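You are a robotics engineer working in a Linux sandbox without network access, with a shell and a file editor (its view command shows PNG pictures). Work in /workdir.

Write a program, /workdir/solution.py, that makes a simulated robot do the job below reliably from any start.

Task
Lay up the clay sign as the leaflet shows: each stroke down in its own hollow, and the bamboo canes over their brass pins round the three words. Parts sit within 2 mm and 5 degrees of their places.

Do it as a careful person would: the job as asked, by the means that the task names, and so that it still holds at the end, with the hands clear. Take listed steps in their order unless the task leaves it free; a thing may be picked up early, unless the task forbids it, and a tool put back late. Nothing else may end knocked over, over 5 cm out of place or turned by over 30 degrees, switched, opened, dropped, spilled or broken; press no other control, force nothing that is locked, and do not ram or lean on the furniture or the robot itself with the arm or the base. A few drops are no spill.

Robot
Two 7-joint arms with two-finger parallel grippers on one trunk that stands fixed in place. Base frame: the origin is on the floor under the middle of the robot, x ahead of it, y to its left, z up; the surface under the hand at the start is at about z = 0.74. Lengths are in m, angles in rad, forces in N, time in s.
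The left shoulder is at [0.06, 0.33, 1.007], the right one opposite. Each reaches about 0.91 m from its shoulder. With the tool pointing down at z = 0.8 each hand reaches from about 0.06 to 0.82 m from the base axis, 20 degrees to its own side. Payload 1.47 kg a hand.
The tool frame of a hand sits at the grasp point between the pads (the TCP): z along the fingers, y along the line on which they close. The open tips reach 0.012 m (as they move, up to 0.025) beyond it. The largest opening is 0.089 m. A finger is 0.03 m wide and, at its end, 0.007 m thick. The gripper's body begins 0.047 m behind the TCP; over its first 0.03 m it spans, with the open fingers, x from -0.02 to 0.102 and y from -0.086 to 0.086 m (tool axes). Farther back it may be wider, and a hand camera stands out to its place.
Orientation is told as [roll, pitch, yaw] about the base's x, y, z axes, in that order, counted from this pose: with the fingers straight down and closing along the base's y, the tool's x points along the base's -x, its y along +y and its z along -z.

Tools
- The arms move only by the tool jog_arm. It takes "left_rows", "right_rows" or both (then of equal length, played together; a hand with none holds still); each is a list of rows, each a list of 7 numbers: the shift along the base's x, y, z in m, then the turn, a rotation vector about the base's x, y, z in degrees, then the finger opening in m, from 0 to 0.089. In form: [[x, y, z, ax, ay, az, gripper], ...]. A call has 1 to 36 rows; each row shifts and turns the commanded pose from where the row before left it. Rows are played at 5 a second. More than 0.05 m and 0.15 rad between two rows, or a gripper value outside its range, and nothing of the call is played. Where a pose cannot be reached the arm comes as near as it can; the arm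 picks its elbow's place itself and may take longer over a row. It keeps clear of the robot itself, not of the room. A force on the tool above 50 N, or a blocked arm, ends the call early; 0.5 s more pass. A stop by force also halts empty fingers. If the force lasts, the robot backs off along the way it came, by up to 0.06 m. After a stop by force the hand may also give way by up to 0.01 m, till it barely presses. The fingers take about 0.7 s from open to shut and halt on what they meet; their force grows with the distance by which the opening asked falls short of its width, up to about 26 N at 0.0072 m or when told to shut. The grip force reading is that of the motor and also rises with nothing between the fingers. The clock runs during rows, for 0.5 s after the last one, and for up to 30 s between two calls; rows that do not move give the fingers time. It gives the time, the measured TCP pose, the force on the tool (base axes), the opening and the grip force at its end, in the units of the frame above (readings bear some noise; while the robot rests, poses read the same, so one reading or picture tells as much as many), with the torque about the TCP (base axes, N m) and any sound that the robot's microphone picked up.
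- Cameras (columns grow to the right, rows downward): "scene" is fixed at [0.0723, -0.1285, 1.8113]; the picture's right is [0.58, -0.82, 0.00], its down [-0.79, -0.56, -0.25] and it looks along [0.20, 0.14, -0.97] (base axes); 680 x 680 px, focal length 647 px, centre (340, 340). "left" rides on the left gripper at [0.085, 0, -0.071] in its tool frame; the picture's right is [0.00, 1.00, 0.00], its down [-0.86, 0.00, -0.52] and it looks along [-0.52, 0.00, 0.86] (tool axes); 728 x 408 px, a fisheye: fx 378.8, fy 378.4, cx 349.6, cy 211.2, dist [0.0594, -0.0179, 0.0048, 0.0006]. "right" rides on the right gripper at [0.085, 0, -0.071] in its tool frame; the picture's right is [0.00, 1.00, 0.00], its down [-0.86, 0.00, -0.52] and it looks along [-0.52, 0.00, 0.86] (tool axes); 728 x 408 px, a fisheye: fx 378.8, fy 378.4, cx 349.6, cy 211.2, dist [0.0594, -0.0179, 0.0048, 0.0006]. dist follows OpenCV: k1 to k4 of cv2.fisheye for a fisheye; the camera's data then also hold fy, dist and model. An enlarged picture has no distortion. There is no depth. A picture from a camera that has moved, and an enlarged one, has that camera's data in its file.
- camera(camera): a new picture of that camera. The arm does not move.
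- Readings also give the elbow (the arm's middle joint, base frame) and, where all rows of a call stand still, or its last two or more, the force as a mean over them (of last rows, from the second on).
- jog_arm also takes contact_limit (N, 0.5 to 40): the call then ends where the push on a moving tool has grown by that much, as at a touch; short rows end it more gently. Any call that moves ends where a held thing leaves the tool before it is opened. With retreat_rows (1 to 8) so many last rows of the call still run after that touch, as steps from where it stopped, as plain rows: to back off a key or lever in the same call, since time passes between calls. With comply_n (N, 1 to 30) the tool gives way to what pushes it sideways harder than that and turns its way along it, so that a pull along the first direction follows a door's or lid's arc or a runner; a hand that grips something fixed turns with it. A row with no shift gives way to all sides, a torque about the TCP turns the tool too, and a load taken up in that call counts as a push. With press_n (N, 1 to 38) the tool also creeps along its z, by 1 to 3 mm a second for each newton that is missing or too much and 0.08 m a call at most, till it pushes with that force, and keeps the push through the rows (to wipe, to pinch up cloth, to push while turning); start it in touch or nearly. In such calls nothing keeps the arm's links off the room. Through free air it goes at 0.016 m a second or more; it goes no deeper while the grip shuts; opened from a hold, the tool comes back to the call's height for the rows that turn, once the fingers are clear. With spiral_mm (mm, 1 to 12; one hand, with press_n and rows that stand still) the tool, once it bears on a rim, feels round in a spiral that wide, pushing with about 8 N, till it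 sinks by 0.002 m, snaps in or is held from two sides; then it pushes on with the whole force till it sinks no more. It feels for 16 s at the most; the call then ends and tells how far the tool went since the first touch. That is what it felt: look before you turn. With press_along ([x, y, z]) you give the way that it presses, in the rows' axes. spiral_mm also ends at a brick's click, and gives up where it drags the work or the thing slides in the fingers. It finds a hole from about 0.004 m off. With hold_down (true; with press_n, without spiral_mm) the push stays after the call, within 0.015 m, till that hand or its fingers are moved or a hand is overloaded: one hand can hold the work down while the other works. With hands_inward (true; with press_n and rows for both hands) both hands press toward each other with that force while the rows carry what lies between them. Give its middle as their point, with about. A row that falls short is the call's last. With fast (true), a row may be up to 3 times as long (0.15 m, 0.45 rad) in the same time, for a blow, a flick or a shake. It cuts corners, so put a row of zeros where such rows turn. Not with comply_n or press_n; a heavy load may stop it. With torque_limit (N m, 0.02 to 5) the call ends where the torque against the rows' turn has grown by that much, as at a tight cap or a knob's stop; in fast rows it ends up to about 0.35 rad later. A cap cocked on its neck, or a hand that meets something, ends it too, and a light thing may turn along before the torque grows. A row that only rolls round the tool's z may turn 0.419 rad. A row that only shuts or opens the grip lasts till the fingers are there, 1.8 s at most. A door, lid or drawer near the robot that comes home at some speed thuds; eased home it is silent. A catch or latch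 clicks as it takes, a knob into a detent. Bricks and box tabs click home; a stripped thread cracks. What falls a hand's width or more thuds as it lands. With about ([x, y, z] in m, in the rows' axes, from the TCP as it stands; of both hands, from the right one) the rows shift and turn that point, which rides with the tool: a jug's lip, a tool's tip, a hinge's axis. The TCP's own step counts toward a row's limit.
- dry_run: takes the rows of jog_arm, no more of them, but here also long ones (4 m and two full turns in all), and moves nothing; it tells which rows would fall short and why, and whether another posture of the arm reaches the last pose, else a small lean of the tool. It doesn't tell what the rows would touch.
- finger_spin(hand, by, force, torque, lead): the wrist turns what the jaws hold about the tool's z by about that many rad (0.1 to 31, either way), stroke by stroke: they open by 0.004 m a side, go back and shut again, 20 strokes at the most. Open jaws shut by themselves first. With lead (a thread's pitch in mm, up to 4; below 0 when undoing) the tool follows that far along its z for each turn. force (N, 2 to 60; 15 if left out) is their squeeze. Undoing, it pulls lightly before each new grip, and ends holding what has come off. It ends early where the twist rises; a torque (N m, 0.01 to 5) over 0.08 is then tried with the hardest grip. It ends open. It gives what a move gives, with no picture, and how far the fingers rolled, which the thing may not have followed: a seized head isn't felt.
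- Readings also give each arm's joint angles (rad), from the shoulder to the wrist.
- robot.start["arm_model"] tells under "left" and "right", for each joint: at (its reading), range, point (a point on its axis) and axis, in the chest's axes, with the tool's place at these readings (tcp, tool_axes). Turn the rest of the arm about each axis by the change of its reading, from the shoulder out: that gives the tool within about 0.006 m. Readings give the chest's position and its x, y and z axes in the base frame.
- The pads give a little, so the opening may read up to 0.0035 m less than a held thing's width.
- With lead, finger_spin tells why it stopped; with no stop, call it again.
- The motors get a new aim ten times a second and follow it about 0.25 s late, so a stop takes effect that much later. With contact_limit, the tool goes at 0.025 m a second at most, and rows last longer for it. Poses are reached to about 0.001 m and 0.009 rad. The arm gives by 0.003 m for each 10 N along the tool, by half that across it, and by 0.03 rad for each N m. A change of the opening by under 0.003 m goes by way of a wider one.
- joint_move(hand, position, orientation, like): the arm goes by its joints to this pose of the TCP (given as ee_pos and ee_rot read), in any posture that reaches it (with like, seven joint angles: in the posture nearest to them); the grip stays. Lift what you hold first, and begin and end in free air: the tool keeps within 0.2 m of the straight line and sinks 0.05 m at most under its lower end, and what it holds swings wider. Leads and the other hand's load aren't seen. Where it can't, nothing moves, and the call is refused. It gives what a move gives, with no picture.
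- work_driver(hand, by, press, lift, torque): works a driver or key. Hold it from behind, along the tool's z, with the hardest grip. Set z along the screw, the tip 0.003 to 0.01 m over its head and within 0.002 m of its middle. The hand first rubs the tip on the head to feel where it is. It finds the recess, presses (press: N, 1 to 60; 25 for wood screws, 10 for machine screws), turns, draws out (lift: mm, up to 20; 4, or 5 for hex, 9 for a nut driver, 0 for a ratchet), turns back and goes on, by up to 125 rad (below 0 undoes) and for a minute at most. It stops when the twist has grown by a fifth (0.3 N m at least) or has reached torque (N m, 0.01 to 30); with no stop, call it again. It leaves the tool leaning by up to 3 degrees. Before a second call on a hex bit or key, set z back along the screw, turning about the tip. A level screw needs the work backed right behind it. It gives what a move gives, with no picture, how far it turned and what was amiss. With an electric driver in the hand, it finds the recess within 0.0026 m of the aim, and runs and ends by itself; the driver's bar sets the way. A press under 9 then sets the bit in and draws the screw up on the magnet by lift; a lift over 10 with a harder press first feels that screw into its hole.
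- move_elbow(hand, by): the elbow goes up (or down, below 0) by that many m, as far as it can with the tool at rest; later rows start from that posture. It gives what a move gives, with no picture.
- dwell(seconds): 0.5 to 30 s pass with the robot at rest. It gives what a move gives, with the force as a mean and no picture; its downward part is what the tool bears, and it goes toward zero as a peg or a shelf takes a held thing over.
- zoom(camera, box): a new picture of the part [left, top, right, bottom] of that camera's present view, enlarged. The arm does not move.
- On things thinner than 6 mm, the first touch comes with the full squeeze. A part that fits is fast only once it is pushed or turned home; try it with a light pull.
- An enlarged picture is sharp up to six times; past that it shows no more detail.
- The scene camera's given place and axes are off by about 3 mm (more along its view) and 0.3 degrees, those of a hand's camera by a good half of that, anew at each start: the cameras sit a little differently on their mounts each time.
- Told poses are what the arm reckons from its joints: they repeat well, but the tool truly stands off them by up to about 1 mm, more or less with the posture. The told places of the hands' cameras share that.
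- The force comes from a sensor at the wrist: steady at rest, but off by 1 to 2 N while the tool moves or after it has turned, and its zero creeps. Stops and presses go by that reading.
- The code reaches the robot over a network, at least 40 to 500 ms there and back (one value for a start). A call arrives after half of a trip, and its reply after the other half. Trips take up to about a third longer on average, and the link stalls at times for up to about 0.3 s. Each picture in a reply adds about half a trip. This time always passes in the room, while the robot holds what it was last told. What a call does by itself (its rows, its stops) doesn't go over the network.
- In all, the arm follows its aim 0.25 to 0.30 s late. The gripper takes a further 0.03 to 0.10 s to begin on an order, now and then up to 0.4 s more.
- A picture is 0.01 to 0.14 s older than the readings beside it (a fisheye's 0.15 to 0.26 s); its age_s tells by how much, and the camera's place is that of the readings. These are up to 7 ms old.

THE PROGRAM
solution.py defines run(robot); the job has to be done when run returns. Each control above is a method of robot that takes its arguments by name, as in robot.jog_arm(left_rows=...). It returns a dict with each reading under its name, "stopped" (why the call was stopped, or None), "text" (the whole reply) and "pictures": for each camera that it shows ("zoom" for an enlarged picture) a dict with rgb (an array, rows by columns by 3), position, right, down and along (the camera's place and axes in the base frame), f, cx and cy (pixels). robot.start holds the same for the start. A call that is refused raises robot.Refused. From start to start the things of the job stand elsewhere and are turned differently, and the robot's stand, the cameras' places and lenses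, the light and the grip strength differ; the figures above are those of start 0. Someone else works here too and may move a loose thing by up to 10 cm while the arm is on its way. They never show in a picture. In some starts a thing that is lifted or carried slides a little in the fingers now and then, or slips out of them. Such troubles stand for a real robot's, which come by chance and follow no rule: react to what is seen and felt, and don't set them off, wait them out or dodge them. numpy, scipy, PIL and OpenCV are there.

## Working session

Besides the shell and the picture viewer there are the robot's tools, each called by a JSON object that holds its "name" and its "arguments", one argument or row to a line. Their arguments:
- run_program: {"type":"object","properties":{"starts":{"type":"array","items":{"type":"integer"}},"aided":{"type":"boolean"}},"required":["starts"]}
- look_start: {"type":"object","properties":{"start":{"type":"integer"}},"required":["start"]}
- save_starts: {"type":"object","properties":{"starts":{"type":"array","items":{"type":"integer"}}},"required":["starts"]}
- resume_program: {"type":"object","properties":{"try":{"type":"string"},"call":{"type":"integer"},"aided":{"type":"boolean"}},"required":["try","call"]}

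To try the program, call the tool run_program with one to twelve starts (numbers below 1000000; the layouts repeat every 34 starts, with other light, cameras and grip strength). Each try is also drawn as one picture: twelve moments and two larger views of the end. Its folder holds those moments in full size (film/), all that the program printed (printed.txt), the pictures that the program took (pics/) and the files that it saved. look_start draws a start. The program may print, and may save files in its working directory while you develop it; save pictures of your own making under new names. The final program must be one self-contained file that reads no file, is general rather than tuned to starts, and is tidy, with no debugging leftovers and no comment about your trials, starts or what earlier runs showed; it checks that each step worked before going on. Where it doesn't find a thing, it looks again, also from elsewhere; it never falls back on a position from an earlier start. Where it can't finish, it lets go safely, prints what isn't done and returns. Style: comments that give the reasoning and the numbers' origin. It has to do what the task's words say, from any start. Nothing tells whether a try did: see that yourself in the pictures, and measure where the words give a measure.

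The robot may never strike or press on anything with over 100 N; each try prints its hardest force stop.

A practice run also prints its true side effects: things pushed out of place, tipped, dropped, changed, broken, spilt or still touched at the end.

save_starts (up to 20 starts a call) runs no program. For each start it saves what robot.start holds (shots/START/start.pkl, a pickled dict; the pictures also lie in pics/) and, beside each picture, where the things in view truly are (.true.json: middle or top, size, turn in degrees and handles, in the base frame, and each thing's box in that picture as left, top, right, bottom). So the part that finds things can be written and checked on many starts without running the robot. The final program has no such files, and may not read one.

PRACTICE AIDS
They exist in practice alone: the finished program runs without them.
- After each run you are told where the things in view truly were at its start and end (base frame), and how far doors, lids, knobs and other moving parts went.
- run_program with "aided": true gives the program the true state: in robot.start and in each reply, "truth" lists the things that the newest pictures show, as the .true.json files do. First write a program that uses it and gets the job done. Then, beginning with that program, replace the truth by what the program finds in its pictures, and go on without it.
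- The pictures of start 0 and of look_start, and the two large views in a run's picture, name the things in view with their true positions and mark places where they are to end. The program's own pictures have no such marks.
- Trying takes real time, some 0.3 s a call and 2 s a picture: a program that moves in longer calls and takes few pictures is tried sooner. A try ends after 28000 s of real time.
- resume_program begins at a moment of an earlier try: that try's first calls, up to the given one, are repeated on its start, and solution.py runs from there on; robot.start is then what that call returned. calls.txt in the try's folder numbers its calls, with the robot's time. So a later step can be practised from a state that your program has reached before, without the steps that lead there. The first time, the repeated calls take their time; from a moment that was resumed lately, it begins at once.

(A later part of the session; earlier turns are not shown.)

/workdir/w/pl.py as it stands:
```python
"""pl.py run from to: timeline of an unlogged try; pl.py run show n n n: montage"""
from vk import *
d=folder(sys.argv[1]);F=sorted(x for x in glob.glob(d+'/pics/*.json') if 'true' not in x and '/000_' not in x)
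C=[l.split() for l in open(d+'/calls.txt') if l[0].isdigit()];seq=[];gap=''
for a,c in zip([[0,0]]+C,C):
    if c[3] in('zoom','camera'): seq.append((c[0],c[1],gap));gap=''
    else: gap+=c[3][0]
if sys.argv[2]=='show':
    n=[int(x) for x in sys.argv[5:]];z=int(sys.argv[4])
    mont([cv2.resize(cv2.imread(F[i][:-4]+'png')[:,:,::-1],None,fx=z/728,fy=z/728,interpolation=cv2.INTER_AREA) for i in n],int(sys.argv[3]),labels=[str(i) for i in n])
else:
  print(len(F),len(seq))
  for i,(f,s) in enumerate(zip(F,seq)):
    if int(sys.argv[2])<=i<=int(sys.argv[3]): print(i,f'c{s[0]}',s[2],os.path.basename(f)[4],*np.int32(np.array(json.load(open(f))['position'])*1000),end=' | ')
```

```bash
cd /workdir/w; cat src/h_job.py
```

```text
# ---------------------------------------------------------------------------
# The job
# ---------------------------------------------------------------------------

LOOKOUT = 0.38  # height of the TCP over the table for wide views; it clears the leaflet
TRIES = 10      # for each part; a detour or a second look counts as one


class Job:
    def __init__(self, robot):
        readings = dict(robot.start)
        self.arms = [Arm(robot, side, readings) for side in ("left", "right")]
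        self.bench = Bench()
        self.goal = self.bench.goals[0]  # the one being worked at
        self.checked = False  # whether the sign was looked over since anything was touched

    def other(self, arm):
        return self.arms[arm is self.arms[0]]

    # Getting about

    def travel(self, arm, target, alone=True):
        """Goes to a pose in free air; `alone` means with the other arm out of the way."""
        if alone:
            self.park(self.other(arm))
            if arm.twist > 1.2 and not arm.load:
                self.park(arm)
        arm.move(*plan_way(self.bench, arm, target))
        arm.lift_elbow()

    def park(self, arm):
        """Raises a hand before and outside its shoulder, with its camera ahead or aside."""
        place = arm.shoulder + (0.26, 0.1 * arm.outward, -0.02)
        if length(arm.tool[:3, 3] - place) > 0.01:
            spin = np.clip(arm.spin(arm.tool), 0.5 * np.pi, 1.5 * np.pi)
            self.travel(arm, arm.unspun(pose(place) @ DOWNWARD) @ turn(spin * Z), alone=False)
            if arm.twist > 0.7:
                arm.straighten()

    def look_out(self, point, headings, height=LOOKOUT):
        """Brings the handiest camera over a point, facing one of the headings: (arm, view)."""
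        options = []
        for arm, heading, back in product(self.arms, headings, np.arange(0, 0.5, 0.02)):
            # The camera is 85 mm behind the TCP and sees best 19 degrees ahead of itself.
            ahead = (height + 0.07) * np.tan(19 * DEG) - 0.085
            tool = pose((*point[:2], TABLE + height)) @ turn(heading * Z) @ pose(-ahead * X)
            tool = pose(back * unit((0.4, 0, TABLE + height) - tool[:3, 3])) @ tool @ DOWNWARD
            if not self.other(arm).load and feasible(self.bench, arm, arm.width, tool):
                options.append((20 * back + arm.effort(arm.tool, tool)
                                - 3 * arm.outward * tool[1, 3], (arm, tool)))
        if not options:
            raise Hitch("no camera can get there")
        arm, tool = min(options, key=lambda option: option[0])[1]
        if not arm.load:
            arm.opening = 10 * MM  # nearly shut, the fingers hide least
        self.travel(arm, tool)
        view = arm.picture()
        keep("wide", None, [view])  # DEV
        return arm, view

    def aside(self, arm, tool, toward=-X):
        """A pose some 80 mm from `tool` for a second angle of view, or else `tool` itself."""
        other = self.other(arm)
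        hand = carry(other.tool, hand_points(other.width))
        side = np.copysign(MM, tool[:3, 1] @ toward)
        for x, y in ((-30, 80), (30, 80), (-30, -80), (30, -80), (-60, 0), (60, 0)):
            stop = tool @ pose((x * MM, y * side, 0))
            stop = raised(stop, max(tool[2, 3] - stop[2, 3], 0))
            if (feasible(self.bench, arm, arm.opening, stop, (stop + 2 * tool) / 3)
                    and hand_clearance(stop, arm.opening, hand) > 15 * MM):
                return stop
        return tool

    # Finding things

    def tour(self, lookouts):
        """(arm, view) from each (point, headings) that a camera gets to."""
        for lookout in lookouts:
            with suppress(Hitch):
                yield self.look_out(*lookout)

    def find_sign(self):
        """Looks for the sign where it last was, then all over the bench."""
        places = [] if self.bench.sign is None else [self.bench.sign[:2, 3]]
        places += product((0.55, 0.35, 0.7), (0.1, -0.25, 0.4))
        for _, view in self.tour((place, [0, np.pi]) for place in places):
            if self.bench.locate_sign(view):
                return
        raise Hitch("the sign is not to be found")

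    def search(self, shapes, near=None):
        """Looks about till none of these shapes is missing: near a point, then everywhere."""
        x, y, _ = self.bench.sign[:3, 3]
        lookouts = [] if near is None else [(near, QUARTERS)]
        # Before and on either side of the sign; then farther out, and from other sides.
        lookouts += [((x - 0.18, y), [np.pi])]
        lookouts += [((x + ahead, y + side * aside), [side * heading * DEG])
                     for ahead, aside, heading in ((0, 0.34, -90), (0, 0.15, 180), (-0.15, 0.4, 90),
                                                   (0.2, 0.36, 0), (-0.25, 0.15, -90),
                                                   (0.05, 0.48, 90))
                     for side in (1, -1)]
        for arm, view in self.tour(lookouts):
            if not self.bench.follow_sign(view):
                self.bench.locate_sign(view)
            self.bench.notice(arm, view)
            log("lacks", [s.name for s in shapes if self.bench.lacks(s)][:4], picture_number())  # DEV
            if not any(map(self.bench.lacks, shapes)):
                return

    def inspect(self, arm, part, tool, giver=None):
        """Measures a part from beside `tool` and then from `tool`; tells whether it is there.

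        The second view is last so that little time passes before the grip.
        """
        bench = self.bench
        screens = bench.screens(part) + (giver.screens() if giver else [])
        if giver:
            arm.move(self.aside(arm, tool))
        else:
            self.travel(arm, self.aside(arm, tool, bench.outward(part)))
        views = [arm.zoom(part.points, 12 * MM)]
        arm.move(tool, rest=3)
        views.append(arm.zoom(part.points, 12 * MM))
        measure = partial(fit_part, part.shape, views=[view.behind(screens) for view in views],
                          slack=0.3 * MM, blur=0.1 * MM if giver else part.shape.blur)
        fit = measure(part.pose, reach=8 * MM, spread=(0.01, 0.1))
        free = first = fit  # DEV
        if not giver:  # unless the pictures clearly deny it, it lies flat, the same side up
            limit = 0.7 * fit.misfit - 0.5
            # A hollow hides a part's foot, but also keeps it from rolling.
            seated = part.upright and bench.on_sign(part.position) and fit.agreement > 0.8
            for frame in [] if seated else part.look_alikes():
                other = measure(frame, reach=8 * MM, spread=(0.01, 0.1))
                fit = other if other.misfit < min(limit, fit.misfit) else fit
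            free = fit  # DEV
            flat = measure(Part(part.shape, fit.pose).levelled(), reach=1.5 * MM,
                           spread=(0.01, (0, 0, 0.1)))
            fit = flat if flat.misfit < 1.3 * fit.misfit + 1 else fit
        was = part.position  # DEV
        # If it has rolled, then downhill, the way it leant before and the way it has moved.
        rolled = (3 * part.pose[:3, 2] + (fit.pose[:3, 3] - part.position) / (10 * MM)) * (1, 1, 0)
        part.pose = fit.pose
        if not giver:
            part.face_up(rolled + bench.downhill(part))
            bench.follow_neighbours(part, views)
        log_part(f"inspect {fit.agreement:.2f} {"" if free is first else f"ROLLED {first.misfit:.1f} "}free {free.misfit:.1f}/{Part(part.shape, free.pose).tilt / DEG:.1f} flat {0 if giver else flat.misfit:.1f} by {length(was - part.position) / MM:.0f}", part)  # DEV
        keep("inspect", part, [view.behind(screens) for view in views])  # DEV
        return fit.agreement > 0.65

    # Handling

    def close_on(self, arm, part, grip):
        """Goes in from the standoff and shuts the fingers on a part."""
        self.checked = False
        tool = part.pose @ grip.tool @ grip.cant
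        ease = [backed(tool, left * MM) for left in (2.7, 1.8, 0.9, 0)]  # a touch there is hard
        if (arm.feel(backed(tool, 14 * MM), step=5 * MM) > 3 * MM
                or arm.feel(*ease, step=2 * MM) > 4 * MM):  # half the bite still holds
            self.bench.snags.append(tool)
            raise Hitch("something is in the fingers' way")
        arm.grip(0)
        log(f"closed {arm.width / MM:.1f} of {grip.width / MM:.1f}", show(inverse(tool) @ arm.tool))  # DEV
        if not -4.5 * MM < arm.width - grip.width < 2.5 * MM:  # the pads give by up to 3.5 mm
            arm.grip(max(arm.width, grip.width) + 2 * FINGER_ROOM)
            raise Hitch("the fingers missed it")
        # The pads centre and square the part, but keep the tool's error in their own plane.
        error = inverse(arm.tool) @ part.pose @ grip.tool
        error = pose(error[:3, 3] * (1, 0, 1)) @ turn(turn_between(pose(), error) * Y)
        arm.load, arm.load_width = Part(part.shape, error @ inverse(grip.tool)), grip.width

    def pick(self, part, goal, failures):
        """Takes a loose part up and returns the arm, if it still holds it.

        A closer look may change the best grip, or show that the part is in its place.
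        """
        def plan():
            arm, grip, opening = plan_pick(self.bench, self.arms, part, goal, failures)
            arm.opening = opening
            return arm, grip, backed(part.pose @ grip.tool @ grip.cant)

        arm, grip, standoff = plan()
        for _ in range(3):
            if not self.inspect(arm, part, standoff):
                raise Hitch("it isn't where it was")
            if (self.bench.on_sign(part.position)
                    and self.bench.follow_sign(arm.zoom(part.points, 40 * MM))
                    and self.bench.accept(part)):
                log("accepted")  # DEV
                return None
            arm, grip, standoff = plan()
            log("plan", arm.side, f"w{grip.width / MM:.1f} c{grip.cost:.2f}{" TIGHT" * bool(arm.opening < grip.width + 6 * MM)} spin{arm.spin(standoff) / DEG:.0f}", show(grip.tool @ grip.cant @ DOWNWARD))  # DEV
            if (length((standoff - arm.tool)[:3, 3]) < 15 * MM
                    and length(turn_between(arm.tool, standoff)) < 8 * DEG):
                break
        else:
            self.travel(arm, standoff)
        self.close_on(arm, part, grip)
        self.bench.loose.remove(part)
        arm.move(raised(arm.tool, STANDOFF + part.shape.droop), step=15 * MM, rest=0)
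        if angle(grip.cant[:3, 2], Z) > 7 * DEG:  # friction may have kept it askew in the pads
            self.set_down(arm)
        return arm if arm.load else None

    def held_grip(self, arm):
        if arm.width < arm.load_width - 5 * MM:
            raise Hitch("it slipped out of the fingers")
        return Grip(inverse(arm.load.pose), arm.load_width, 0)

    def let_go(self, arm, room):
        arm.load = None
        arm.grip(arm.load_width + 2 * room)
        arm.move(*retreat(arm.tool, STANDOFF), step=12 * MM, rest=0)

    def pass_over(self, giver):
        """Turns a part toward face up by way of the other hand. Returns who holds it."""
        taker, shape = self.other(giver), giver.load.shape
        _, grip, frame = plan_passing(self.bench, giver, taker, shape, self.held_grip(giver))
        if grip is None:
            return giver
        meeting = frame @ inverse(giver.load.pose)
        log("meeting", show(frame), show(grip.tool @ DOWNWARD), giver.spin(meeting) / DEG, taker.spin(frame @ grip.tool) / DEG)  # DEV
        self.travel(giver, meeting)
        taker.opening = grip.width + 2 * FINGER_ROOM
        self.travel(taker, backed(frame @ grip.tool, 3 * STANDOFF), alone=False)
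        part = Part(shape, giver.tool @ giver.load.pose)
        try:
            if not self.inspect(taker, part, backed(frame @ grip.tool), giver):
                raise Hitch("it has moved in the fingers")
            self.close_on(taker, part, grip)
            self.let_go(giver, FINGER_ROOM)
        finally:
            empty = taker if giver.load else giver
            empty.move(backed(empty.tool, 2 * STANDOFF), rest=0)
        return taker

    def set_down(self, arm):
        """Puts the held part on a free spot from which it can be taken to its goal."""
        above = pose(carry(self.bench.sign, self.goal.position) + STANDOFF * Z) @ turn(np.pi * Z)
        next_arms = [each for each in self.arms if each.reaches(above @ DOWNWARD)]
        frame = plan_spot(self.bench, arm, next_arms or self.arms)
        if frame is None:
            raise Hitch("there is no room to set it down")
        log("set down at", show(frame))  # DEV
        self.travel(arm, raised(frame @ inverse(arm.load.pose), STANDOFF + arm.load.shape.droop))
        self.lower(arm)

    def lower(self, arm):
        """Lowers the held part till it touches, and lets go."""
        drop = carry(arm.tool, arm.load.points)[:, 2].min() - self.bench.board
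        down = raised(arm.tool, -drop)
        if arm.feel(raised(down, 6 * MM), step=5 * MM) < 3 * MM:
            arm.feel(raised(down, -10 * MM), step=1.5 * MM, force=3)
        self.bench.loose.append(Part(arm.load.shape, arm.tool @ arm.load.pose))
        self.let_go(arm, FINGER_ROOM)

    # Laying a part

    def sight(self, arm):
        """Measures the sign and the held part; tells whether the sign is where it was.

        Both are in one picture, so the errors of the arm and of the camera's
        mount cancel. In the fingers' shadow edges are vague, and one picture
        tells little about distance, so only a clear slide is believed.
        """
        self.held_grip(arm)
        shape, bench = arm.load.shape, self.bench
        view = arm.zoom(carry(arm.tool, [(15 * MM, 0, tip_reach(0))]),
                        np.clip(shape.radius + 30 * MM, 60 * MM, 100 * MM))
        if not bench.follow_sign(arm.past_load(view)):
            log("no sign", bench.last.agreement, bench.last.count, picture_number()); keep("sight", None, [view])  # DEV
            return False
        held = Part(shape, arm.tool @ arm.load.pose)
        measure = partial(fit_part, shape, views=[view.behind(bench.screens(held))],
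                          axes=arm.tool[:3, :3], blur=0.15 * MM)
        still = measure(held.pose, reach=1.5 * MM, spread=((1 * MM, 0.3 * MM, 0), (0, 0, 0.02)))
        loose = (2 * MM, 0.5 * MM, 1 * MM), (0, 0.05, max(1 * MM / shape.radius, 0.02))
        slid = min((measure(pose(ahead * MM * arm.tool[:3, 0]) @ held.pose, reach=3 * MM,
                            spread=loose)
                    for ahead in (0, 3, -3, 6, -6)), key=lambda fit: fit.misfit)
        fit = slid if slid.misfit < 0.5 * still.misfit - 1 else still
        log(f"sight s{bench.last.agreement:.2f}/{bench.last.count} p{fit.agreement:.2f}/{fit.count} {still.misfit:.1f} {slid.misfit:.1f}{' SLID' if fit is slid else ''} moved", moved(arm, fit.pose), true_slide(arm), picture_number())  # DEV
        keep("sight", Part(shape, fit.pose), [view.behind(bench.screens(held))], prior=held.pose)  # DEV
        if fit.agreement > 0.5:
            arm.load.pose = inverse(arm.tool) @ fit.pose
        return True

    def tap(self, arm, seated):
        """Lowers the tool to where its part would be seated; tells whether that went in."""
        shape = arm.load.shape
        if angle(seated[:3, 2], -Z) > 8 * DEG:
            raise Hitch("it has swivelled in the fingers")
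        # Each move ends some 0.4 mm off; the last one makes up for that before the entry.
        arm.move(raised(seated, shape.entry + 12 * MM), raised(seated, shape.entry + 7 * MM),
                 step=8 * MM, rest=1)
        short = arm.feel(raised(seated, shape.entry + 3 * MM), raised(seated, -2 * MM),
                         step=1.5 * MM, force=6) - 2 * MM
        log(f"tap  short {short / MM:.1f}", show(inverse(seated) @ arm.tool))  # DEV
        if short < shape.entry / 2:
            # Opened under the push, the fingertips would bear on the tile. A stop has eased it.
            push = 0 if arm.readings["stopped"] else max(short + 2 * MM, 0)
            arm.move(raised(arm.tool, push + 1 * MM), rest=0)
            return True
        # It rests on the rim or pins, or 2 mm into their rounding: that tells how low it hangs.
        lower = short - np.clip(short, shape.entry - 2 * MM, shape.entry + 0.3 * MM)
        arm.load.pose = pose(np.clip(lower, 0, 5 * MM) * Z) @ arm.load.pose
        return False

    def insert(self, arm, home):
        """Gets the held part into its hollow or onto its pins; False if the sign has moved.

        Play and rounded edges take up 1.5 mm. After a miss the aim makes up for the
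        arm's last error; then the place is sought round about by tapping, since
        rubbing would drag the sign.
        """
        gripped, error = arm.load.pose, np.zeros(3)
        for count, offset in enumerate([0 * X] * 3 + [X, -X, Y, -Y]):
            if not self.sight(arm):
                return False
            if count == 2:  # in case the pictures mislead
                arm.load.pose = gripped
            hover = arm.tool
            aim = self.bench.sign @ home @ inverse(arm.load.pose) @ pose(1.5 * MM * offset - error)
            if self.tap(arm, aim):
                return True
            error = 0.7 * (inverse(aim) @ arm.tool)[:3, 3] * (1, 1, 0)
            arm.move(raised(arm.tool, hover[2, 3] - arm.tool[2, 3]), step=10 * MM)
        raise Hitch("it doesn't go in")

    def in_place(self, view, goal):
        """Whether a view shows a part down in its place.

        The view is oblique, so a part that rides on a rim or pin seems far off.
        The smallest stroke has play enough to be down and yet 6 degrees askew.
        """
        there = Part(goal.shape, self.bench.sign @ goal.pose)
        view = view.behind(self.bench.screens(there))
        fit = fit_part(goal.shape, there.pose, [view], 3 * MM,
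                       spread=((3 * MM, 3 * MM, 0), (0, 0, 3 * MM / goal.shape.radius)))
        gap = level_gap(there.pose, fit.pose, goal.shape.marks)
        if gap > 1.3 * MM or fit.agreement < 0.7 or view.focal[0] > 500: log(f"in place? {goal.shape.name} p{fit.agreement:.2f}/{fit.count} gap {gap / MM:.1f}", picture_number())  # DEV
        keep("seated", Part(goal.shape, fit.pose), [view], prior=there.pose)  # DEV
        return (fit.agreement > 0.5 and gap < goal.shape.leeway
                and abs(turn_between(there.pose, fit.pose)[2]) < ASKEW)

    def lay(self, arm, goal):
        """Takes the held part to its place if this grip allows; tells whether it did."""
        bench = self.bench
        for _ in range(3):
            held = Part(goal.shape, arm.tool @ arm.load.pose)
            home = plan_laying(bench, arm, held, goal, self.held_grip(arm))[1]
            if home is None:
                return False
            seated = bench.sign @ home @ inverse(arm.load.pose)
            self.travel(arm, raised(seated, 30 * MM + goal.shape.droop))
            if self.insert(arm, home):
                break
            arm.move(raised(arm.tool), rest=0)
            self.find_sign()
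        else:
            raise Hitch("the sign can't be made out under it")
        self.let_go(arm, RELEASE)
        arm.move(self.aside(arm, arm.tool))
        view = arm.zoom(carry(bench.sign, goal.points), 30 * MM)
        if not (bench.follow_sign(view) and self.in_place(view, goal)):
            bench.doubt(goal)
            raise Hitch("it doesn't seem to lie right")
        bench.laid.append(goal)
        return True

    # The whole

    def attempt(self, goal, failures):
        """One go at bringing a part nearer to its goal."""
        bench = self.bench
        there = carry(bench.sign, goal.position)
        parts = [part for part in bench.loose if part.shape is goal.shape]
        part = min(parts, key=lambda part: length(part.position - there))
        log("=====", goal.shape.name, f"try {failures}")  # DEV
        try:
            arm = self.pick(part, goal, failures)
        finally:
            if part in bench.loose:
                bench.loose.remove(part)
        if arm and not part.upright:
            arm = self.pass_over(arm)
        if arm and not self.lay(arm, goal):
            self.set_down(arm)

    def free_hands(self):
        """Backs the hands off and sets down what they hold."""
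        for arm in self.arms:
            if arm.load and arm.width < arm.load_width - 5 * MM:
                arm.load = None
                arm.grip(arm.load_width)
            low = self.bench.board + STANDOFF + 0.03 - arm.tool[2, 3]
            if low > 0:
                arm.play(arm.rows(retreat(arm.tool, low), 15 * MM))
        for arm in self.arms:
            if arm.load:
                self.set_down(arm)

    def bring(self, goal):
        """Tries to get one part into its place."""
        self.goal, failures, lost_at = goal, 0, None
        for _ in range(TRIES):
            try:
                self.free_hands()
                if self.bench.lacks(goal.shape):
                    self.search([goal.shape], near=lost_at)
                if not any(part.shape is goal.shape for part in self.bench.loose):
                    return
                self.attempt(goal, failures)
            except Hitch as hitch:
                print(f"{goal.shape.name}: {hitch}; looking again")
                lost_at = min((arm.tool[:3, 3] for arm in self.arms), key=lambda place: place[2])
                failures += 1
            if goal in self.bench.laid:
                return

    def check(self):
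        """Looks at the whole sign once more; what isn't in its place is no longer laid."""
        bench = self.bench
        arm, view = self.look_out(bench.sign[:3, 3], [0, np.pi], height=0.22)
        if not (bench.follow_sign(view) or bench.locate_sign(view)):
            raise Hitch("the sign can't be made out")
        view = arm.zoom(carry(bench.sign, at_height(rectangle(SIGN_HALF), 0)), 5 * MM)
        bench.follow_sign(view)
        for goal in bench.laid:
            if not self.in_place(view, goal):
                bench.doubt(goal)
        self.checked = True

    def complete(self, goals):
        """Works at some goals, in order, till a look at the whole sign finds them reached."""
        for _ in range(4):
            for goal in goals:
                if goal not in self.bench.laid:
                    self.bring(goal)
            if self.checked and all(goal in self.bench.laid for goal in goals):
                return
            self.free_hands()
            self.check()

    def work(self):
        for arm in self.arms:
            view = arm.picture()
            arm.wood = wood_colour(Chart(view, np.array([0.5, 0, TABLE]), 0.4, 4 * MM))
            arm.calibrate()
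            arm.straighten()
        self.find_sign()
        self.bench.measure_leaflet(self.look_out(self.bench.sign[:3, 3] + 0.05 * X, [0])[1])
        self.search(SHAPES)
        with suppress(Hitch):  # if the strokes can't be looked over now, they will be at the end
            self.complete(self.bench.goals[:len(STROKES)])
        self.complete(self.bench.goals)

    def withdraw(self):
        """Leaves nothing in the hands, and the hands clear of the bench."""
        with suppress(Hitch):
            self.free_hands()
        for arm in self.arms:
            if arm.load:
                with suppress(Hitch):
                    self.lower(arm)
            with suppress(Hitch):
                self.park(arm)


def run(robot):
    job = Job(robot)
    begin(robot, job)  # DEV
    try:
        job.work()
    except Hitch as hitch:
        print(f"Stopped: {hitch}")
    except Enough: pass  # DEV
    finally:
        job.withdraw()
        finish()  # DEV
    missing = [goal.shape.name for goal in job.bench.goals if goal not in job.bench.laid]
    missing = [goal.shape.name for goal in job.bench.goals if goal not in job.bench.laid and not SKIP(goal)]  # DEV
    print("Not in place: " + ", ".join(missing) if missing else "The sign is laid up.")
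```

```bash
cd /workdir/w; cat src/g_plan.py
```

```text
# ---------------------------------------------------------------------------
# Choosing grips and places. Costs are rough risks: 1 is worth a detour.
# ---------------------------------------------------------------------------

STANDOFF = 45 * MM   # parts are looked at from, and carried at, this height: a slip is no fall
FINGER_ROOM = 4 * MM   # on each side of a part as the fingers come down
RELEASE = 1.7 * MM     # on each side when letting go among other parts
DETOUR = 4.0           # the cost of setting a part down on the way and taking it anew

# The tool's pose in the frame of the held part, and how it is canted from that when it closes.
Grip = namedtuple("Grip", "tool width cost cant", defaults=[pose()])


@lru_cache
def grips(shape, approach, bare):
    """The ways to close on a shape from a direction, leaving `bare` free beyond the tips."""
    found = []
    pad = FINGER_HALF - PAD_INSET
    for normal in (normal for normal in shape.normals if abs(normal @ approach) < 0.05):
        across = unit(np.cross(normal, approach))
        axes = pose(axes=np.c_[across, np.cross(approach, across), approach])
        x, y, z = carry(inverse(axes), shape.skin).T
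        tip = min(z.max() - bare, z.min() + 25 * MM)
        x, y = x[z < tip - PAD_INSET], y[z < tip - PAD_INSET]
        for middle in np.linspace(x.min() - pad + 4 * MM, x.max() + pad - 4 * MM, 25):
            between = abs(x - middle) < pad
            if not between.any():
                continue
            sides = y[between].min(), y[between].max()
            width = sides[1] - sides[0]
            touched = [x[between & (abs(y - side) < 0.25 * MM)] for side in sides]
            # The pads must press opposite each other, or the part turns as they close;
            # where it widens past their edge, it is held by friction alone.
            opposed = min(map(max, touched)) - max(map(min, touched))
            widening = (np.ptp(y[abs(x - middle) < pad + 4 * MM]) - width) / (4 * MM)
            if opposed < -0.5 * MM or widening > 0.45 or width > 0.07:
                continue
            lever = abs(min(map(max, touched)) - opposed / 2)
            cost = (lever / max(shape.radius, 0.04) + 2 * widening + width / 0.06
                    + 0.5 * max(1 - opposed / (10 * MM), 0)
                    + max(1 - max(map(np.ptp, touched)) / (20 * MM), 0))
            tool = axes @ pose((middle, np.mean(sides), tip - tip_reach(width)))
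            found += [Grip(tool @ turn(roll * Z), width, cost) for roll in (0, np.pi)]
    return sorted(found, key=lambda grip: grip.cost)


def heading_of(grip):
    return tuple(grip.tool[:3, 0].round(2))


def backed(tool, distance=STANDOFF):
    return tool @ pose(-distance * Z)


def retreat(tool, distance):
    """Stops on the way back. They are close at first: a quick start from a touch gives a jolt."""
    return [backed(tool, min(back, distance)) for back in (2 * MM, 6 * MM, 14 * MM, distance)]


def raised(frame, height=STANDOFF):
    return pose(height * Z) @ frame


def crowding(clearance):
    """No cost from 4 mm of room upward, and 2 at a touch."""
    return 2 * max(1 - clearance / (4 * MM), 0) ** 2


def feasible(bench, arm, opening, *stops):
    """Whether an arm can go through these poses, clear of the leaflet and the wall."""
    hand = hand_points(round(opening, 3))
    return all(map(arm.reaches, stops)) and all(
        bench.leaflet.clearance(carry(tool, hand)) > 8 * MM for tool in arm.way(stops, 20 * MM))


def cheapest(options, extra):
    """The (cost, choice) that is least once the costly extra(choice) has been added."""
    best = np.inf, None
    for cost, choice in sorted(options, key=lambda option: option[0]):
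        if cost >= best[0]:
            break
        best = min(best, (cost + extra(choice), choice), key=lambda option: option[0])
    return best


def plan_way(bench, arm, target):
    """The shortest way that keeps hand and load 25 mm off everything tall, and from dipping."""
    bulk = hand_points(round(max(arm.width, arm.opening), 3))
    bulk = np.vstack([bulk, arm.load.points[::5]]) if arm.load else bulk

    def room(tool):
        points = carry(tool, bulk)
        return min(bench.leaflet.clearance(points), 25 * MM,
                   length(points[:, None, :2] - arm.columns).min() - 0.07)

    def escape(tool, aside, before):
        """From beside the leaflet, away from its side; then to before its front."""
        x, y, _ = tool[:3, 3] - (bench.leaflet.front, bench.leaflet.middle, 0)
        shifts = [(0, np.sign(y) * aside * (x > -0.05), 0)]
        shifts += [(min(-before - x, 0), shifts[0][1], 0)]
        return [pose(shift) @ tool for shift in shifts if any(shift)]

    enough = min(room(arm.tool), room(target)) - 2 * MM
    ways = []
    for aside, before in ((0, -1), (0, 0.08), (0.05, 0.1), (0.1, 0.15), (0.05, 0.22)):
        stops = [*escape(arm.tool, aside, before), *escape(target, aside, before)[::-1], target]
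        ways.append((min(map(room, arm.way([arm.tool, *stops], 20 * MM))), stops))
        if ways[-1][0] > enough:
            break
    way = arm.way([arm.tool, *max(ways, key=lambda way: way[0])[1]], STRIDE)
    lows = [carry(tool, bulk)[:, 2].min() for tool in way]
    floor = min(lows[0], lows[-1], TABLE + 2 * STANDOFF)
    return [raised(tool, max(floor - low, 0)) for tool, low in zip(way, lows)][1:]


def plan_laying(bench, arm, start, goal, grip):
    """(cost, pose on the sign) for laying a part that is held by this grip."""
    there = Part(goal.shape, bench.sign @ goal.pose)
    opening = grip.width + 2 * RELEASE

    def cost(home):
        tool = bench.sign @ home @ grip.tool
        plumb = angle(tool[:3, 2], -Z) < 6 * DEG
        if not (plumb and feasible(bench, arm, opening, tool, raised(tool))):
            return np.inf
        room = hand_clearance(tool, opening, bench.obstacles(there, start, tiles=False))
        return crowding(room) + arm.effort(start.pose @ grip.tool, tool) if room > 0 else np.inf

    return cheapest([(0, goal.pose @ twin) for twin in goal.shape.twins], cost)


def plan_meeting(bench, shape, holds):
    """(cost, pose in the air) at which both arms, left first, can have their (arm, grip)."""
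    left, right = (grip.tool for _, grip in holds)
    across = unit(right[:3, 2] - left[:3, 2])
    ahead = unit(np.cross(left[:3, 2] + right[:3, 2] + 0.01 * left[:3, 0], across))
    facing = inverse(pose(axes=np.c_[ahead, across, np.cross(ahead, across)]))
    bulk = np.vstack([shape.points] + [carry(backed(grip.tool, back), hand_points(grip.width))
                                       for _, grip in holds for back in (0, STANDOFF)])
    # Low over the board in case it slips, but far enough out for the wrists to clear the trunk.
    place = pose(max(bench.sign[0, 3] - 0.16, 0.42) * X)
    floor = bench.board + STANDOFF + shape.droop
    bulk, options = Convex(bulk).points, []
    for yaw, pitch in product(np.arange(-75, 76, 15) * DEG, np.arange(-180, 180, 20) * DEG):
        frame = place @ turn(yaw * Z) @ turn(pitch * Y) @ facing
        frame = raised(frame, floor - carry(frame, bulk)[:, 2].min())
        wrists = [carry(frame @ tool, -WRIST_BEHIND * Z) for tool in (left, right)]
        upward = (frame @ left)[2, 2]
        if upward < 0.1 and wrists[0][1] - wrists[1][1] > 0.22:
            strain = sum(arm.strain(frame @ grip.tool) for arm, grip in holds)
            options.append((2 * strain + 0.3 * abs(yaw) + 3 * (frame[2, 3] - bench.board)
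                            + (upward + 1) / 2, frame))

    def reach(frame):
        possible = bench.leaflet.clearance(carry(frame, shape.points)) > 0.02 and all(
            feasible(bench, arm, WIDEST, frame @ grip.tool, backed(frame @ grip.tool, 3 * STANDOFF))
            for arm, grip in holds)
        return 0 if possible else np.inf

    return cheapest(options, reach)


def plan_passing(bench, giver, taker, shape, grip):
    """(cost, the taker's grip, pose in the air) for giving a held part a quarter turn.

    The taker comes from its top, or from its side if it is held from below.
    """
    approaches = shape.rests[2:] if grip.tool[2, 2] > 0.7 else [-Z]
    others = [other for rest in approaches for other in grips(shape, tuple(rest), shape.bare)]
    given = carry(grip.tool, hand_points(grip.width + 2 * FINGER_ROOM))
    given = np.vstack([given, carry(grip.tool, hand_points(grip.width))])
    tried = set()
    for other in sorted(others, key=lambda other: other.cost):
        # The taker's camera must not have to look through the giver's fingers.
        hidden = (carry(grip.tool, tip_reach(0) * Z) - other.tool[:3, 3]) @ other.tool[:3, 0] > 0
        if not hidden and heading_of(other) not in tried and all(
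                hand_clearance(other.tool, other.width + room, points) > 2 * MM
                for points in (given[::13], given) for room in (0, 2 * FINGER_ROOM)):
            tried.add(heading_of(other))
            holds = [(giver, grip), (taker, other)][::giver.outward]
            cost, frame = plan_meeting(bench, shape, holds)
            if frame is not None:
                room = hand_clearance(other.tool, other.width, given)
                return cost + other.cost + crowding(room), other, frame
    return np.inf, None, None


def leaning(square):
    """Grips with the hand leant over, to reach farther or nearer or to keep off the leaflet.

    Of each heading, the best and the outermost of the square grips are leant.
    """
    for heading in {heading_of(grip) for grip in square}:
        alike = [grip for grip in square if heading_of(grip) == heading]
        along = [grip.tool[:3, 3] @ heading for grip in alike]
        for index, pitch, roll in product({0, np.argmin(along), np.argmax(along)},
                                          np.arange(-30, 31, 10) * DEG,
                                          np.arange(-20, 21, 5) * DEG):
            tool, width, cost, _ = alike[index]
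            tips = (tip_reach(width) - 3 * MM) * Z
            yield Grip(tool @ turn(pitch * Y, tips), width, cost + 2 * abs(pitch) + 30 * roll ** 2,
                       turn(roll * X, tips))


def grounded(bench, part, candidates):
    """The grips, each lifted till the hand clears the ground, if it still bites by 3.5 mm.

    Beside or across the board's edge, the inner finger may come down on the board;
    only from the leaflet on backward is there surely none.
    """
    rest, outward = part.rest(), bench.outward(part)
    up = -part.pose[:3, :3] @ rest
    foot = (part.points @ up).min()
    for grip in candidates:
        tool, local = part.pose @ grip.tool @ grip.cant, hand_points(grip.width + 2 * FINGER_ROOM)
        hand = carry(tool, local)
        outer = ((np.sign(local[:, 1]) * (tool[:3, 1] @ outward) > 0.5)
                 | (hand[:, 0] > bench.leaflet.front + 0.02))
        lift = max((bench.board + 1.2 * MM - BOARD_THICK * outer - hand[:, 2]).max() / up[2],
                   foot + 2 * MM - (hand @ up).min(), 0)
        x, y, z = carry(inverse(pose(lift * up) @ tool), part.points).T
        depth = (tip_reach(grip.width) - z) * (abs(x) < FINGER_HALF - 3 * MM)
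        bite = min(depth[side * y > grip.width / 4].max(initial=0) for side in (-1, 1))
        if bite > 3.5 * MM:
            yield grip._replace(tool=pose(-lift * rest) @ grip.tool,
                                cost=grip.cost + 5 * max(1 - bite / (8 * MM), 0))


def plan_pick(bench, arms, part, goal, failures):
    """The (arm, grip, opening) to take a part with.

    After failures the choice is varied, and kept off where the fingers were stopped.
    """
    chance = partial(np.random.default_rng(failures).uniform, 0, 0.4 * failures)
    obstacles = bench.obstacles(part, without=part)

    def options(candidates):
        for grip in grounded(bench, part, candidates):
            tool = part.pose @ grip.tool @ grip.cant
            snags = sum(length((tool - snag)[:3, 3]) < 20 * MM
                        and abs(tool[:3, 1] @ snag[:3, 1]) > 0.9 for snag in bench.snags)
            for arm in (arm for arm in arms if arm.reaches(tool)):
                yield grip.cost + arm.effort(arm.tool, tool) + 2 * snags + chance(), (arm, grip)

    def squeezing(grip):
        """(cost, opening) for coming in. Among other things the fingers may leave half the room."""
        tool, risk = part.pose @ grip.tool @ grip.cant, 0.5 + 10 * angle(grip.cant[:3, 2], Z)
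        return cheapest([(0, grip.width + 2 * FINGER_ROOM), (risk, grip.width + FINGER_ROOM)],
                        lambda opening: crowding(hand_clearance(tool, opening, obstacles)))

    def taking(choice):
        arm, grip = choice
        tool, opening = part.pose @ grip.tool @ grip.cant, grip.width + 2 * FINGER_ROOM
        if not feasible(bench, arm, opening, backed(tool), tool, raised(tool)):
            return np.inf
        return squeezing(grip)[0]

    def taking_on(choice):
        (arm, grip), cost = choice, taking(choice)
        if cost == np.inf:
            return cost
        if part.upright:
            return cost + min(plan_laying(bench, arm, part, goal, grip)[0], DETOUR)
        return cost + min(plan_passing(bench, arm, arms[arm is arms[0]], part.shape, grip)[0],
                          3 * DETOUR)

    shape, rest = part.shape, part.rest()
    square = grips(shape, tuple(rest), shape.bare if part.upright else 2 * MM)
    if np.ptp(shape.points @ rest) > 22 * MM:  # standing, it leaves the other hand its lower end
        square = square + grips(shape, tuple(rest), 13 * MM)
    choice = (cheapest(options(square), taking_on)[1]
              or cheapest(options(leaning(square)), taking)[1])
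    if choice is None:
        raise Hitch("neither hand can reach it")
    return *choice, squeezing(choice[1])[1]


def plan_spot(bench, arm, next_arms):
    """A pose on the board for the held part, with room round it and in reach of a next arm."""
    step, corner, size = 4 * MM, np.array([0, -0.8]), (400, 250)

    def cells(points):
        return np.clip((points[..., :2] - corner) / step, 0, np.array(size[::-1]) - 1)

    def area(points):
        return fill([cv2.convexHull(np.float32(cells(points)))], size)

    plate = carry(bench.sign, at_height(rectangle(SIGN_HALF), 0))
    free = area(np.vstack([bench.spread, plate]))
    free[:, int(cells(plate)[:, 0].max()):] = 0  # the board ends close behind the sign
    for points in [plate] + [part.points for part in bench.loose]:
        free &= ~area(points)
    room = cv2.distanceTransform(free, cv2.DIST_L2, 3) * step
    spots = at_height(np.argwhere(room[::3, ::3] > 0.01)[:, ::-1] * 3 * step + corner, 0)

    shape = arm.load.shape
    flat = pose(axes=Part(shape, arm.tool @ arm.load.pose).levelled(down=arm.tool[:3, 2])[:3, :3])
    flat = raised(flat, bench.board - carry(flat, shape.points)[:, 2].min())
    options = []
    for yaw in np.arange(-180, 180, 15) * DEG:
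        frame = turn(yaw * Z) @ flat
        covered = cells(spots[:, None] + carry(frame, shape.skin[::23])).astype(int)
        least = room[covered[..., 1], covered[..., 0]].min(1)
        costs = (10 * np.maximum(1 - least / 0.035, 0) ** 2 + 0.1 * abs(yaw)
                 + 3 * length((spots - bench.sign[:3, 3])[:, :2]))
        options += [(cost, pose(spot) @ frame) for cost, spot in zip(costs, spots)]

    def reach(frame):
        tool = frame @ inverse(arm.load.pose)
        if not feasible(bench, arm, arm.width + 2 * FINGER_ROOM, tool, raised(tool)):
            return np.inf
        above = pose(frame[:3, 3] + 0.1 * Z) @ turn(np.pi * Z) @ DOWNWARD
        return 0 if any(other.reaches(above) for other in next_arms) else 2 * DETOUR

    return cheapest(options, reach)[1]
```

```bash
cd /workdir/w; export OMP_NUM_THREADS=1 OPENBLAS_NUM_THREADS=1; python pl.py 030.719085 100 135; echo; cat src/f_bench.py
```

```text
372 372
100 c349 jmj _ 356 -111 884 | 101 c351 j _ 306 270 888 | 102 c357 jjjjj _ 387 300 889 | 103 c364 jjjjjj _ 387 369 1191 | 104 c366 j _ 387 369 1191 | 105 c368 j _ 315 112 893 | 106 c374 jjjjj _ 395 141 889 | 107 c381 jjjjjj _ 387 210 1191 | 108 c383 j _ 449 109 1191 | 109 c385 j _ 449 109 1191 | 110 c397 jjjjjmjjjmj _ 278 29 885 | 111 c399 j z 229 574 888 | 112 c400  _ 357 58 885 | 113 c407 jmjjmj _ 307 303 888 | 114 c409 j _ 387 333 889 | 115 c411 j _ 387 403 1191 | 116 c413 j _ 387 403 1191 | 117 c419 jjjjj _ 314 9 892 | 118 c421 j _ 394 38 890 | 119 c422  z 164 517 887 | 120 c427 jjmj _ 574 109 1031 | 121 c429 j _ 574 109 1031 | 122 c433 jmj z 571 107 886 | 123 c435 j z 571 106 887 | 124 c441 jjjjj z 513 43 900 | 125 c443 j z 569 -213 891 | 126 c444  z 503 -156 889 | 127 c448 jmj z 599 109 888 | 128 c450 j z 568 28 900 | 129 c452 j z 370 565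 897 | 130 c454 j z 454 557 890 | 131 c459 jjjj z 507 144 885 | 132 c460  z 422 168 900 | 133 c464 jmj z 296 -31 888 | 134 c466 j z 363 -85 889 | 135 c470 jmj r 291 -283 1191 | 

# ---------------------------------------------------------------------------
# What is known about the bench
# ---------------------------------------------------------------------------

TABLE = 0.74  # from the task
BOARD_THICK = 6 * MM  # the work board; parts lie on it, beside it and across its edge
BOARD_HALF, BOARD_MIDDLE = (0.405, 0.178), (0, -0.068)  # in the sign's frame, give or take 30 mm


class Part:
    def __init__(self, shape, frame):
        self.shape, self.pose = shape, frame

    @property
    def position(self):
        return self.pose[:3, 3]

    @property
    def points(self):
        return carry(self.pose, self.shape.skin)

    def rest(self, down=-Z):
        """Which of the shape's resting directions points most nearly down."""
        return max(self.shape.rests, key=lambda rest: self.pose[:3, :3] @ rest @ down)

    @property
    def tilt(self):
        return angle(self.pose[:3, :3] @ self.rest(), -Z)

    @property
    def upright(self):
        return self.rest()[2] == -1

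    def face_up(self, rolled):
        """Takes the face-up one of look-alike poses; on its side, it faces the way it rolled."""
        up = Z + 0.5 * unit(rolled)
        self.pose = max((self.pose @ twin for twin in self.shape.twins),
                        key=lambda frame: round(frame[:3, 2] @ up, 3))

    def levelled(self, down=-Z):
        """The pose laid flat."""
        return turn(aligning(self.pose[:3, :3] @ self.rest(down), -Z), self.position) @ self.pose

    def look_alikes(self):
        """The other ways of lying that look much the same from afar: rolled, or end for end."""
        middle, found = (self.points.min(0) + self.points.max(0)) / 2, [self.levelled()]
        for yaw, roll in product((0, np.pi), QUARTERS):
            other = Part(self.shape,
                         turn(yaw * Z, middle) @ found[0] @ turn(roll * self.shape.chord))
            if (other.tilt < 50 * DEG and not (yaw and other.rest()[2])
                    and all(self.shape.apart(other.levelled(), frame)[1] > 0.5 for frame in found)):
                found.append(other.levelled())
        return found[1:]


class Leaflet:
    """The leaflet's stand, by the x of its front and the y of its sides.

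    The sheet leans back by 30 degrees up to 0.27 m. Its foot is 0.19 m deep and
    may touch the wall, and its prop stands 0.07 m in from the sides.
    """

    def __init__(self, front, right, left):
        def solid(section, margin):
            return Convex(np.array([(front + back, side, TABLE + up) for back, up in section
                                    for side in (right + margin, left - margin)]))

        self.front, self.middle = front, (right + left) / 2
        whole = [(0, 0), (0.15, 0.27), (0.19, 0.27), (0.19, 0)]
        self.screen = Screen(pose(), solid(whole, 0))
        sheet = solid([(0, 0), (0.15, 0.27), (0.165, 0.27), (0.015, 0)], 0)
        wall = solid(list(product((0.19, 1), (-1, 2))), -2)
        self.solids = [sheet, solid(whole, 0.06), wall]

    def clearance(self, points):
        near = points[points[:, 0] > self.front - 0.05]
        return min(solid.clearance(near) for solid in self.solids)


class Bench:
    def __init__(self):
        self.sign = None
        self.loose = []  # parts posed in the base frame
        self.goals = [Part(shape, home) for shape in SHAPES for home in shape.homes]
        self.laid = []   # those of the goals, posed in the sign's frame, that are reached
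        self.snags = []  # poses of the tool that the fingers couldn't get to
        self.spread = np.zeros((0, 3))  # wherever something has lain, there is bench
        self.leaflet = Leaflet(0.45, -1, 1)  # till it is seen: anywhere beyond the hands

    @property
    def board(self):
        """The height of the work board that the sign lies on."""
        return TABLE + BOARD_THICK if self.sign is None else self.sign[2, 3] - SIGN_BASE

    def outward(self, part):
        """Roughly the way off the board from a part: over the nearest edge, or between two."""
        offset = carry(inverse(self.sign), part.position)[:2] - BOARD_MIDDLE
        nearness = np.exp((abs(offset) - BOARD_HALF) / (30 * MM))
        return self.sign[:3, :2] @ unit(np.copysign(nearness, offset))

    def downhill(self, part):
        """The way that a part would have toppled: on the sign out of its place, else outward."""
        if not self.on_sign(part.position):
            return self.outward(part)
        ways = [(part.pose - self.sign @ home)[:3, 3] * (1, 1, 0) for home in part.shape.homes]
        return unit(min(ways, key=length))

    def parts(self):
        return self.loose + [Part(part.shape, self.sign @ part.pose) for part in self.laid]

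    def lacks(self, shape):
        return sum(part.shape is shape for part in self.loose + self.laid) < len(shape.homes)

    def on_sign(self, points):
        return (abs(carry(inverse(self.sign), points)[..., :2]) < SIGN_HALF).all(-1)

    def accept(self, part):
        """Counts a loose part as laid if it is in its place."""
        shape, local = part.shape, inverse(self.sign) @ part.pose
        for goal, twin in product(self.goals, shape.twins):
            gaps = length(carry(local @ twin, shape.marks) - carry(goal.pose, shape.marks))
            if (goal.shape is shape and goal not in self.laid and gaps.max() < shape.leeway
                    and abs(turn_between(goal.pose, local @ twin)[2]) < ASKEW):
                self.laid.append(goal)
                return True
        return False

    def doubt(self, goal):
        """Counts the part in a place as loose again, which earns it a closer look."""
        self.laid = [part for part in self.laid if part is not goal]
        self.loose.append(Part(goal.shape, self.sign @ goal.pose))

    def obstacles(self, near, without=None, tiles=True):
        """Points on everything low that the fingers could meet about a part."""
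        fixed = [at_height(PINS, z) for z in (TILE_TOP, PIN_TOP)]
        if tiles:
            fixed += [RIMS[0], at_height(along_outline(rectangle(SIGN_HALF), 3 * MM)[0], 0)]
        points = np.vstack([carry(self.sign, np.vstack(fixed))]
                           + [part.points for part in self.parts() if part is not without])
        return points[KDTree(near.points).query(points)[0] < 45 * MM]

    def screens(self, subject):
        """What can spoil a part's outline: what hides it, and its own colour behind it.

        If it lies low, the board may come right up to it.
        """
        x, y, _ = self.outward(subject)
        edge = pose((*subject.position[:2], self.board)) @ turn(np.arctan2(y, x) * Z)
        screens = [self.leaflet.screen, Screen(self.sign, TILES),
                   Screen(edge, prism(rectangle(0.2, (-0.2, 0)), -0.02, -1 * MM))]
        near = KDTree(subject.points)
        for part in self.parts():
            if (near.query(part.points)[0].min() < 0.08
                    and length(part.position - subject.position) > 4 * MM):
                depth = np.inf if part.shape.colour == subject.shape.colour else 1
                screens += [Screen(part.pose, shell, depth) for shell in part.shape.shells]
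        return screens

    def follow_neighbours(self, subject, views):
        """Measures anew, in close views of a part, the loose ones that could be in the way."""
        near = KDTree(subject.points)
        for part in self.loose:
            if part is not subject and near.query(part.points)[0].min() < 25 * MM:
                screens = self.screens(part)
                fit = fit_part(part.shape, part.pose, [view.behind(screens) for view in views],
                               5 * MM, part.shape.blur, spread=(3 * MM, 3 * MM / part.shape.radius))
                log("neighbour", part.shape.name, f"{fit.agreement:.2f}/{fit.count}", ((fit.pose - part.pose)[:3, 3] / MM).view(Shown))  # DEV
                if fit.agreement > 0.75 and fit.count > 40:
                    part.pose = fit.pose

    def follow_sign(self, view):
        """Brings the sign's pose up to date; tells whether it is about where it was."""
        height = 1 * MM if view.eye[2] < TABLE + 0.25 else 0  # far views misjudge it
        for parts in (self.laid, []):  # the parts may have come off
            fit = fit_sign(self.sign, parts, view, 4 * MM,
                           spread=((3 * MM, 3 * MM, height), (0, 0, 0.02)))
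            self.last = fit  # DEV
            if parts is not self.laid: log("BARE FIT", fit.agreement, fit.count)  # DEV
            if fit.agreement > 0.7 and fit.count > 20:
                self.sign = fit.pose
                return True
        return False

    def locate_sign(self, view):
        """The same, wherever in the view it is."""
        level = self.board + SIGN_BASE
        found = search_sign(view, np.array([0.5, 0, level + TILE_TOP]), self.laid)
        if found is not None:
            flat = turn(aligning(found[:3, 2], Z), found[:3, 3]) @ found
            self.sign = flat if self.sign is None else view.nearer(flat, level - flat[2, 3])
            log("sign", show(self.sign))  # DEV
        return found is not None

    def measure_leaflet(self, view):
        """Finds the leaflet behind the sign; it may be wherever no bare wood shows."""
        x, y, _ = self.sign[:3, 3]
        front, right, left = x + SIGN_HALF[1], y - 0.3, y + 0.3
        chart = Chart(view, np.array([front + 0.06, y, TABLE]), (0.06, 0.3), 2 * MM)
        white = (colour_score(chart.rgb, "white") > 0) & chart.seen
        across = np.flatnonzero(white.sum(0) > 0.4 * np.maximum(chart.seen.sum(0), 100))
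        if len(across) > 8:
            possible = (white | ~chart.seen)[:, across[4:9]].mean(1) > 0.5
            bare = np.flatnonzero(np.convolve(possible, np.ones(5), "same") == 0)
            middle = len(possible) // 2
            ends = (bare[bare < middle].max(initial=-2) + 2,
                    bare[bare > middle].min(initial=2 * middle + 2) - 2)
            front = chart.place((across[0] - 2, 0))[0]
            # Where its width is taken, the sheet has risen by 15 mm.
            right, left = (view.nearer(pose(chart.place((across[6], end))), 15 * MM)[1, 3]
                           for end in ends)
        self.leaflet = Leaflet(front, right, left)
        log("leaflet", (np.array([front, right, left]) - (x, y, y)) / MM)  # DEV

    def unexplained(self, chart, colour):
        """The patches of a colour that no known part accounts for, the chart's middle first."""
        mask = chart.coloured(colour)
        for part in self.parts():
            if part.shape.colour == colour:
                shadow = fill(chart.shadow(part.shape, part.pose), mask.shape)
                mask &= cv2.dilate(shadow, chart.disc(3 * MM)) == 0
        mask = cv2.morphologyEx(np.uint8(mask), cv2.MORPH_OPEN, chart.disc(1.5 * MM))
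        _, labels, stats, middles = cv2.connectedComponentsWithStats(mask)
        thick = labels[cv2.erode(mask, chart.disc(18 * MM)) > 0]  # like a cloth, unlike a part
        order = np.argsort(length(middles - np.array(mask.shape[::-1]) / 2))
        return [labels == label for label in order if label and label not in thick
                and stats[label, cv2.CC_STAT_AREA] * chart.step ** 2 > 90 * MM ** 2]

    def forget_missing(self, chart):
        """Drops the loose parts whose colour isn't about where it should be."""
        near = {colour: cv2.dilate(np.uint8(chart.coloured(colour)), chart.disc(4 * MM))
                for colour in COLOURS}
        for part in list(self.loose):
            shadow = fill(chart.shadow(part.shape, part.pose), chart.seen.shape) > 0
            seen = shadow & chart.seen
            if seen.sum() > 0.7 * shadow.sum() and near[part.shape.colour][seen].mean() < 0.5:
                log("forgets", part.shape.name, show(part.pose))  # DEV
                self.loose.remove(part)

    def recognise(self, view, points, colour):
        """The part that makes the patch of colour at the points, if any shape fits it."""
        middle = (points.min(0) + points.max(0)) / 2
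        if self.on_sign(middle):  # it lies higher, so it is nearer along the line of sight
            middle += (view.eye - middle) * (SIGN_BASE + TILE_TOP) / (view.eye - middle)[2]
        half = length(np.ptp(points, axis=0)) / 2 + 0.03
        chart = Chart(view, middle, half, max(0.7 * MM, half / 170))
        patches = self.unexplained(chart, colour)
        if not patches:
            return None
        best, best_score = None, 1.55  # right shapes get 1.7 or more; buttons and print less
        blank = chart.seen & ~chart.coloured(colour)
        scores = []  # DEV
        for shape, frame in guesses(chart, patches[0], colour)[:6]:
            fit = fit_part(shape, frame, [view], 3 * MM, spread=((0.02, 0.02, 5 * MM), 0.15))
            shadow = fill(chart.shadow(shape, fit.pose), blank.shape) > 0
            overlap = (shadow & patches[0]).sum() / (patches[0] | shadow & blank).sum()
            # One view tells the distance badly, but the part must rest on something.
            foot = carry(fit.pose, shape.points)[:, 2].min() - self.board
            rest = np.clip(foot, -BOARD_THICK, self.on_sign(middle) * (SIGN_BASE + PART_HEIGHT))
            part = Part(shape, view.nearer(fit.pose, rest - foot))
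            part.face_up(self.downhill(part))
            # From afar a bar on its side looks much like an upright one, which is likelier.
            score = fit.agreement + overlap + 0.1 * part.upright
            scores.append((round(score, 2), shape.name, round(fit.agreement, 2), round(angle(part.pose[:3, 2], Z) / DEG)))  # DEV
            if score > best_score:
                best, best_score = part, score
        keep("recognise", best, [view], points=points, colour=colour)  # DEV
        if best_score < 1.75: log("doubt", colour, middle / MM, *sorted(scores)[::-1][:2], picture_number())  # DEV
        return best

    def notice(self, arm, view):
        """Brings the parts that a wide view shows up to date."""
        view = view.behind([self.leaflet.screen])
        chart = Chart(view, np.r_[self.sign[:2, 3], self.board + 5 * MM], (0.45, 0.65), 1.5 * MM)
        self.forget_missing(chart)
        unseen = cv2.dilate(np.uint8(~chart.seen), chart.disc(3 * MM)) > 0
        for colour in COLOURS:
            for patch in self.unexplained(chart, colour):
                wanted = [shape for shape in SHAPES if shape.colour == colour and self.lacks(shape)]
                points = np.array([chart.place(cell[::-1]) for cell in np.argwhere(patch)])
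                steep = angle(view.eye - points.mean(0), Z) < 45 * DEG
                if wanted and steep and not (patch & unseen).any():
                    part = self.recognise(arm.zoom(points, 15 * MM), points, colour)
                    if part and part.shape in wanted:
                        self.loose.append(part)
                        self.spread = np.vstack([self.spread, part.points])
                        log_part("found", part, quiet=True)  # DEV
```

```bash
cd /workdir/w; export OMP_NUM_THREADS=1 OPENBLAS_NUM_THREADS=1; sed -i "s#F=sorted(x for x in glob.glob(d+'/pics/\*.json') if 'true' not in x and '/000_' not in x)#F=sorted((x for x in glob.glob(d+'/pics/*.json') if 'true' not in x and '/000_' not in x),key=lambda x:int(os.path.basename(x).split('_')[0]))#" pl.py; python pl.py 030.719085 112 140
```

```text
372 372
112 c400  z 450 109 1191 | 113 c407 jmjjmj z 280 183 885 | 114 c409 j z 359 213 886 | 115 c411 j z 307 113 889 | 116 c413 j z 387 142 890 | 117 c419 jjjjj l 387 212 1190 | 118 c421 j l 448 110 1191 | 119 c422  z 448 110 1191 | 120 c427 jjmj z 279 200 885 | 121 c429 j z 358 230 885 | 122 c433 jmj z 308 164 888 | 123 c435 j z 387 193 889 | 124 c441 jjjjj l 389 265 1190 | 125 c443 j l 447 112 1191 | 126 c444  z 447 112 1191 | 127 c448 jmj z 277 -64 888 | 128 c450 j z 356 -93 888 | 129 c452 j z 306 108 889 | 130 c454 j z 386 77 889 | 131 c459 jjjj l 387 319 1192 | 132 c460  z 387 319 1192 | 133 c464 jmj z 256 -101 877 | 134 c466 j z 327 -130 877 | 135 c470 jmj z 371 20 915 | 136 c472 j z 443 -8 880 | 137 c477 jjmj z 307 62 889 | 138 c479 j z 387 92 889 | 139 c484 jjjj r 387 -148 1192 | 140 c485  z 387 -148 1192 | 
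```

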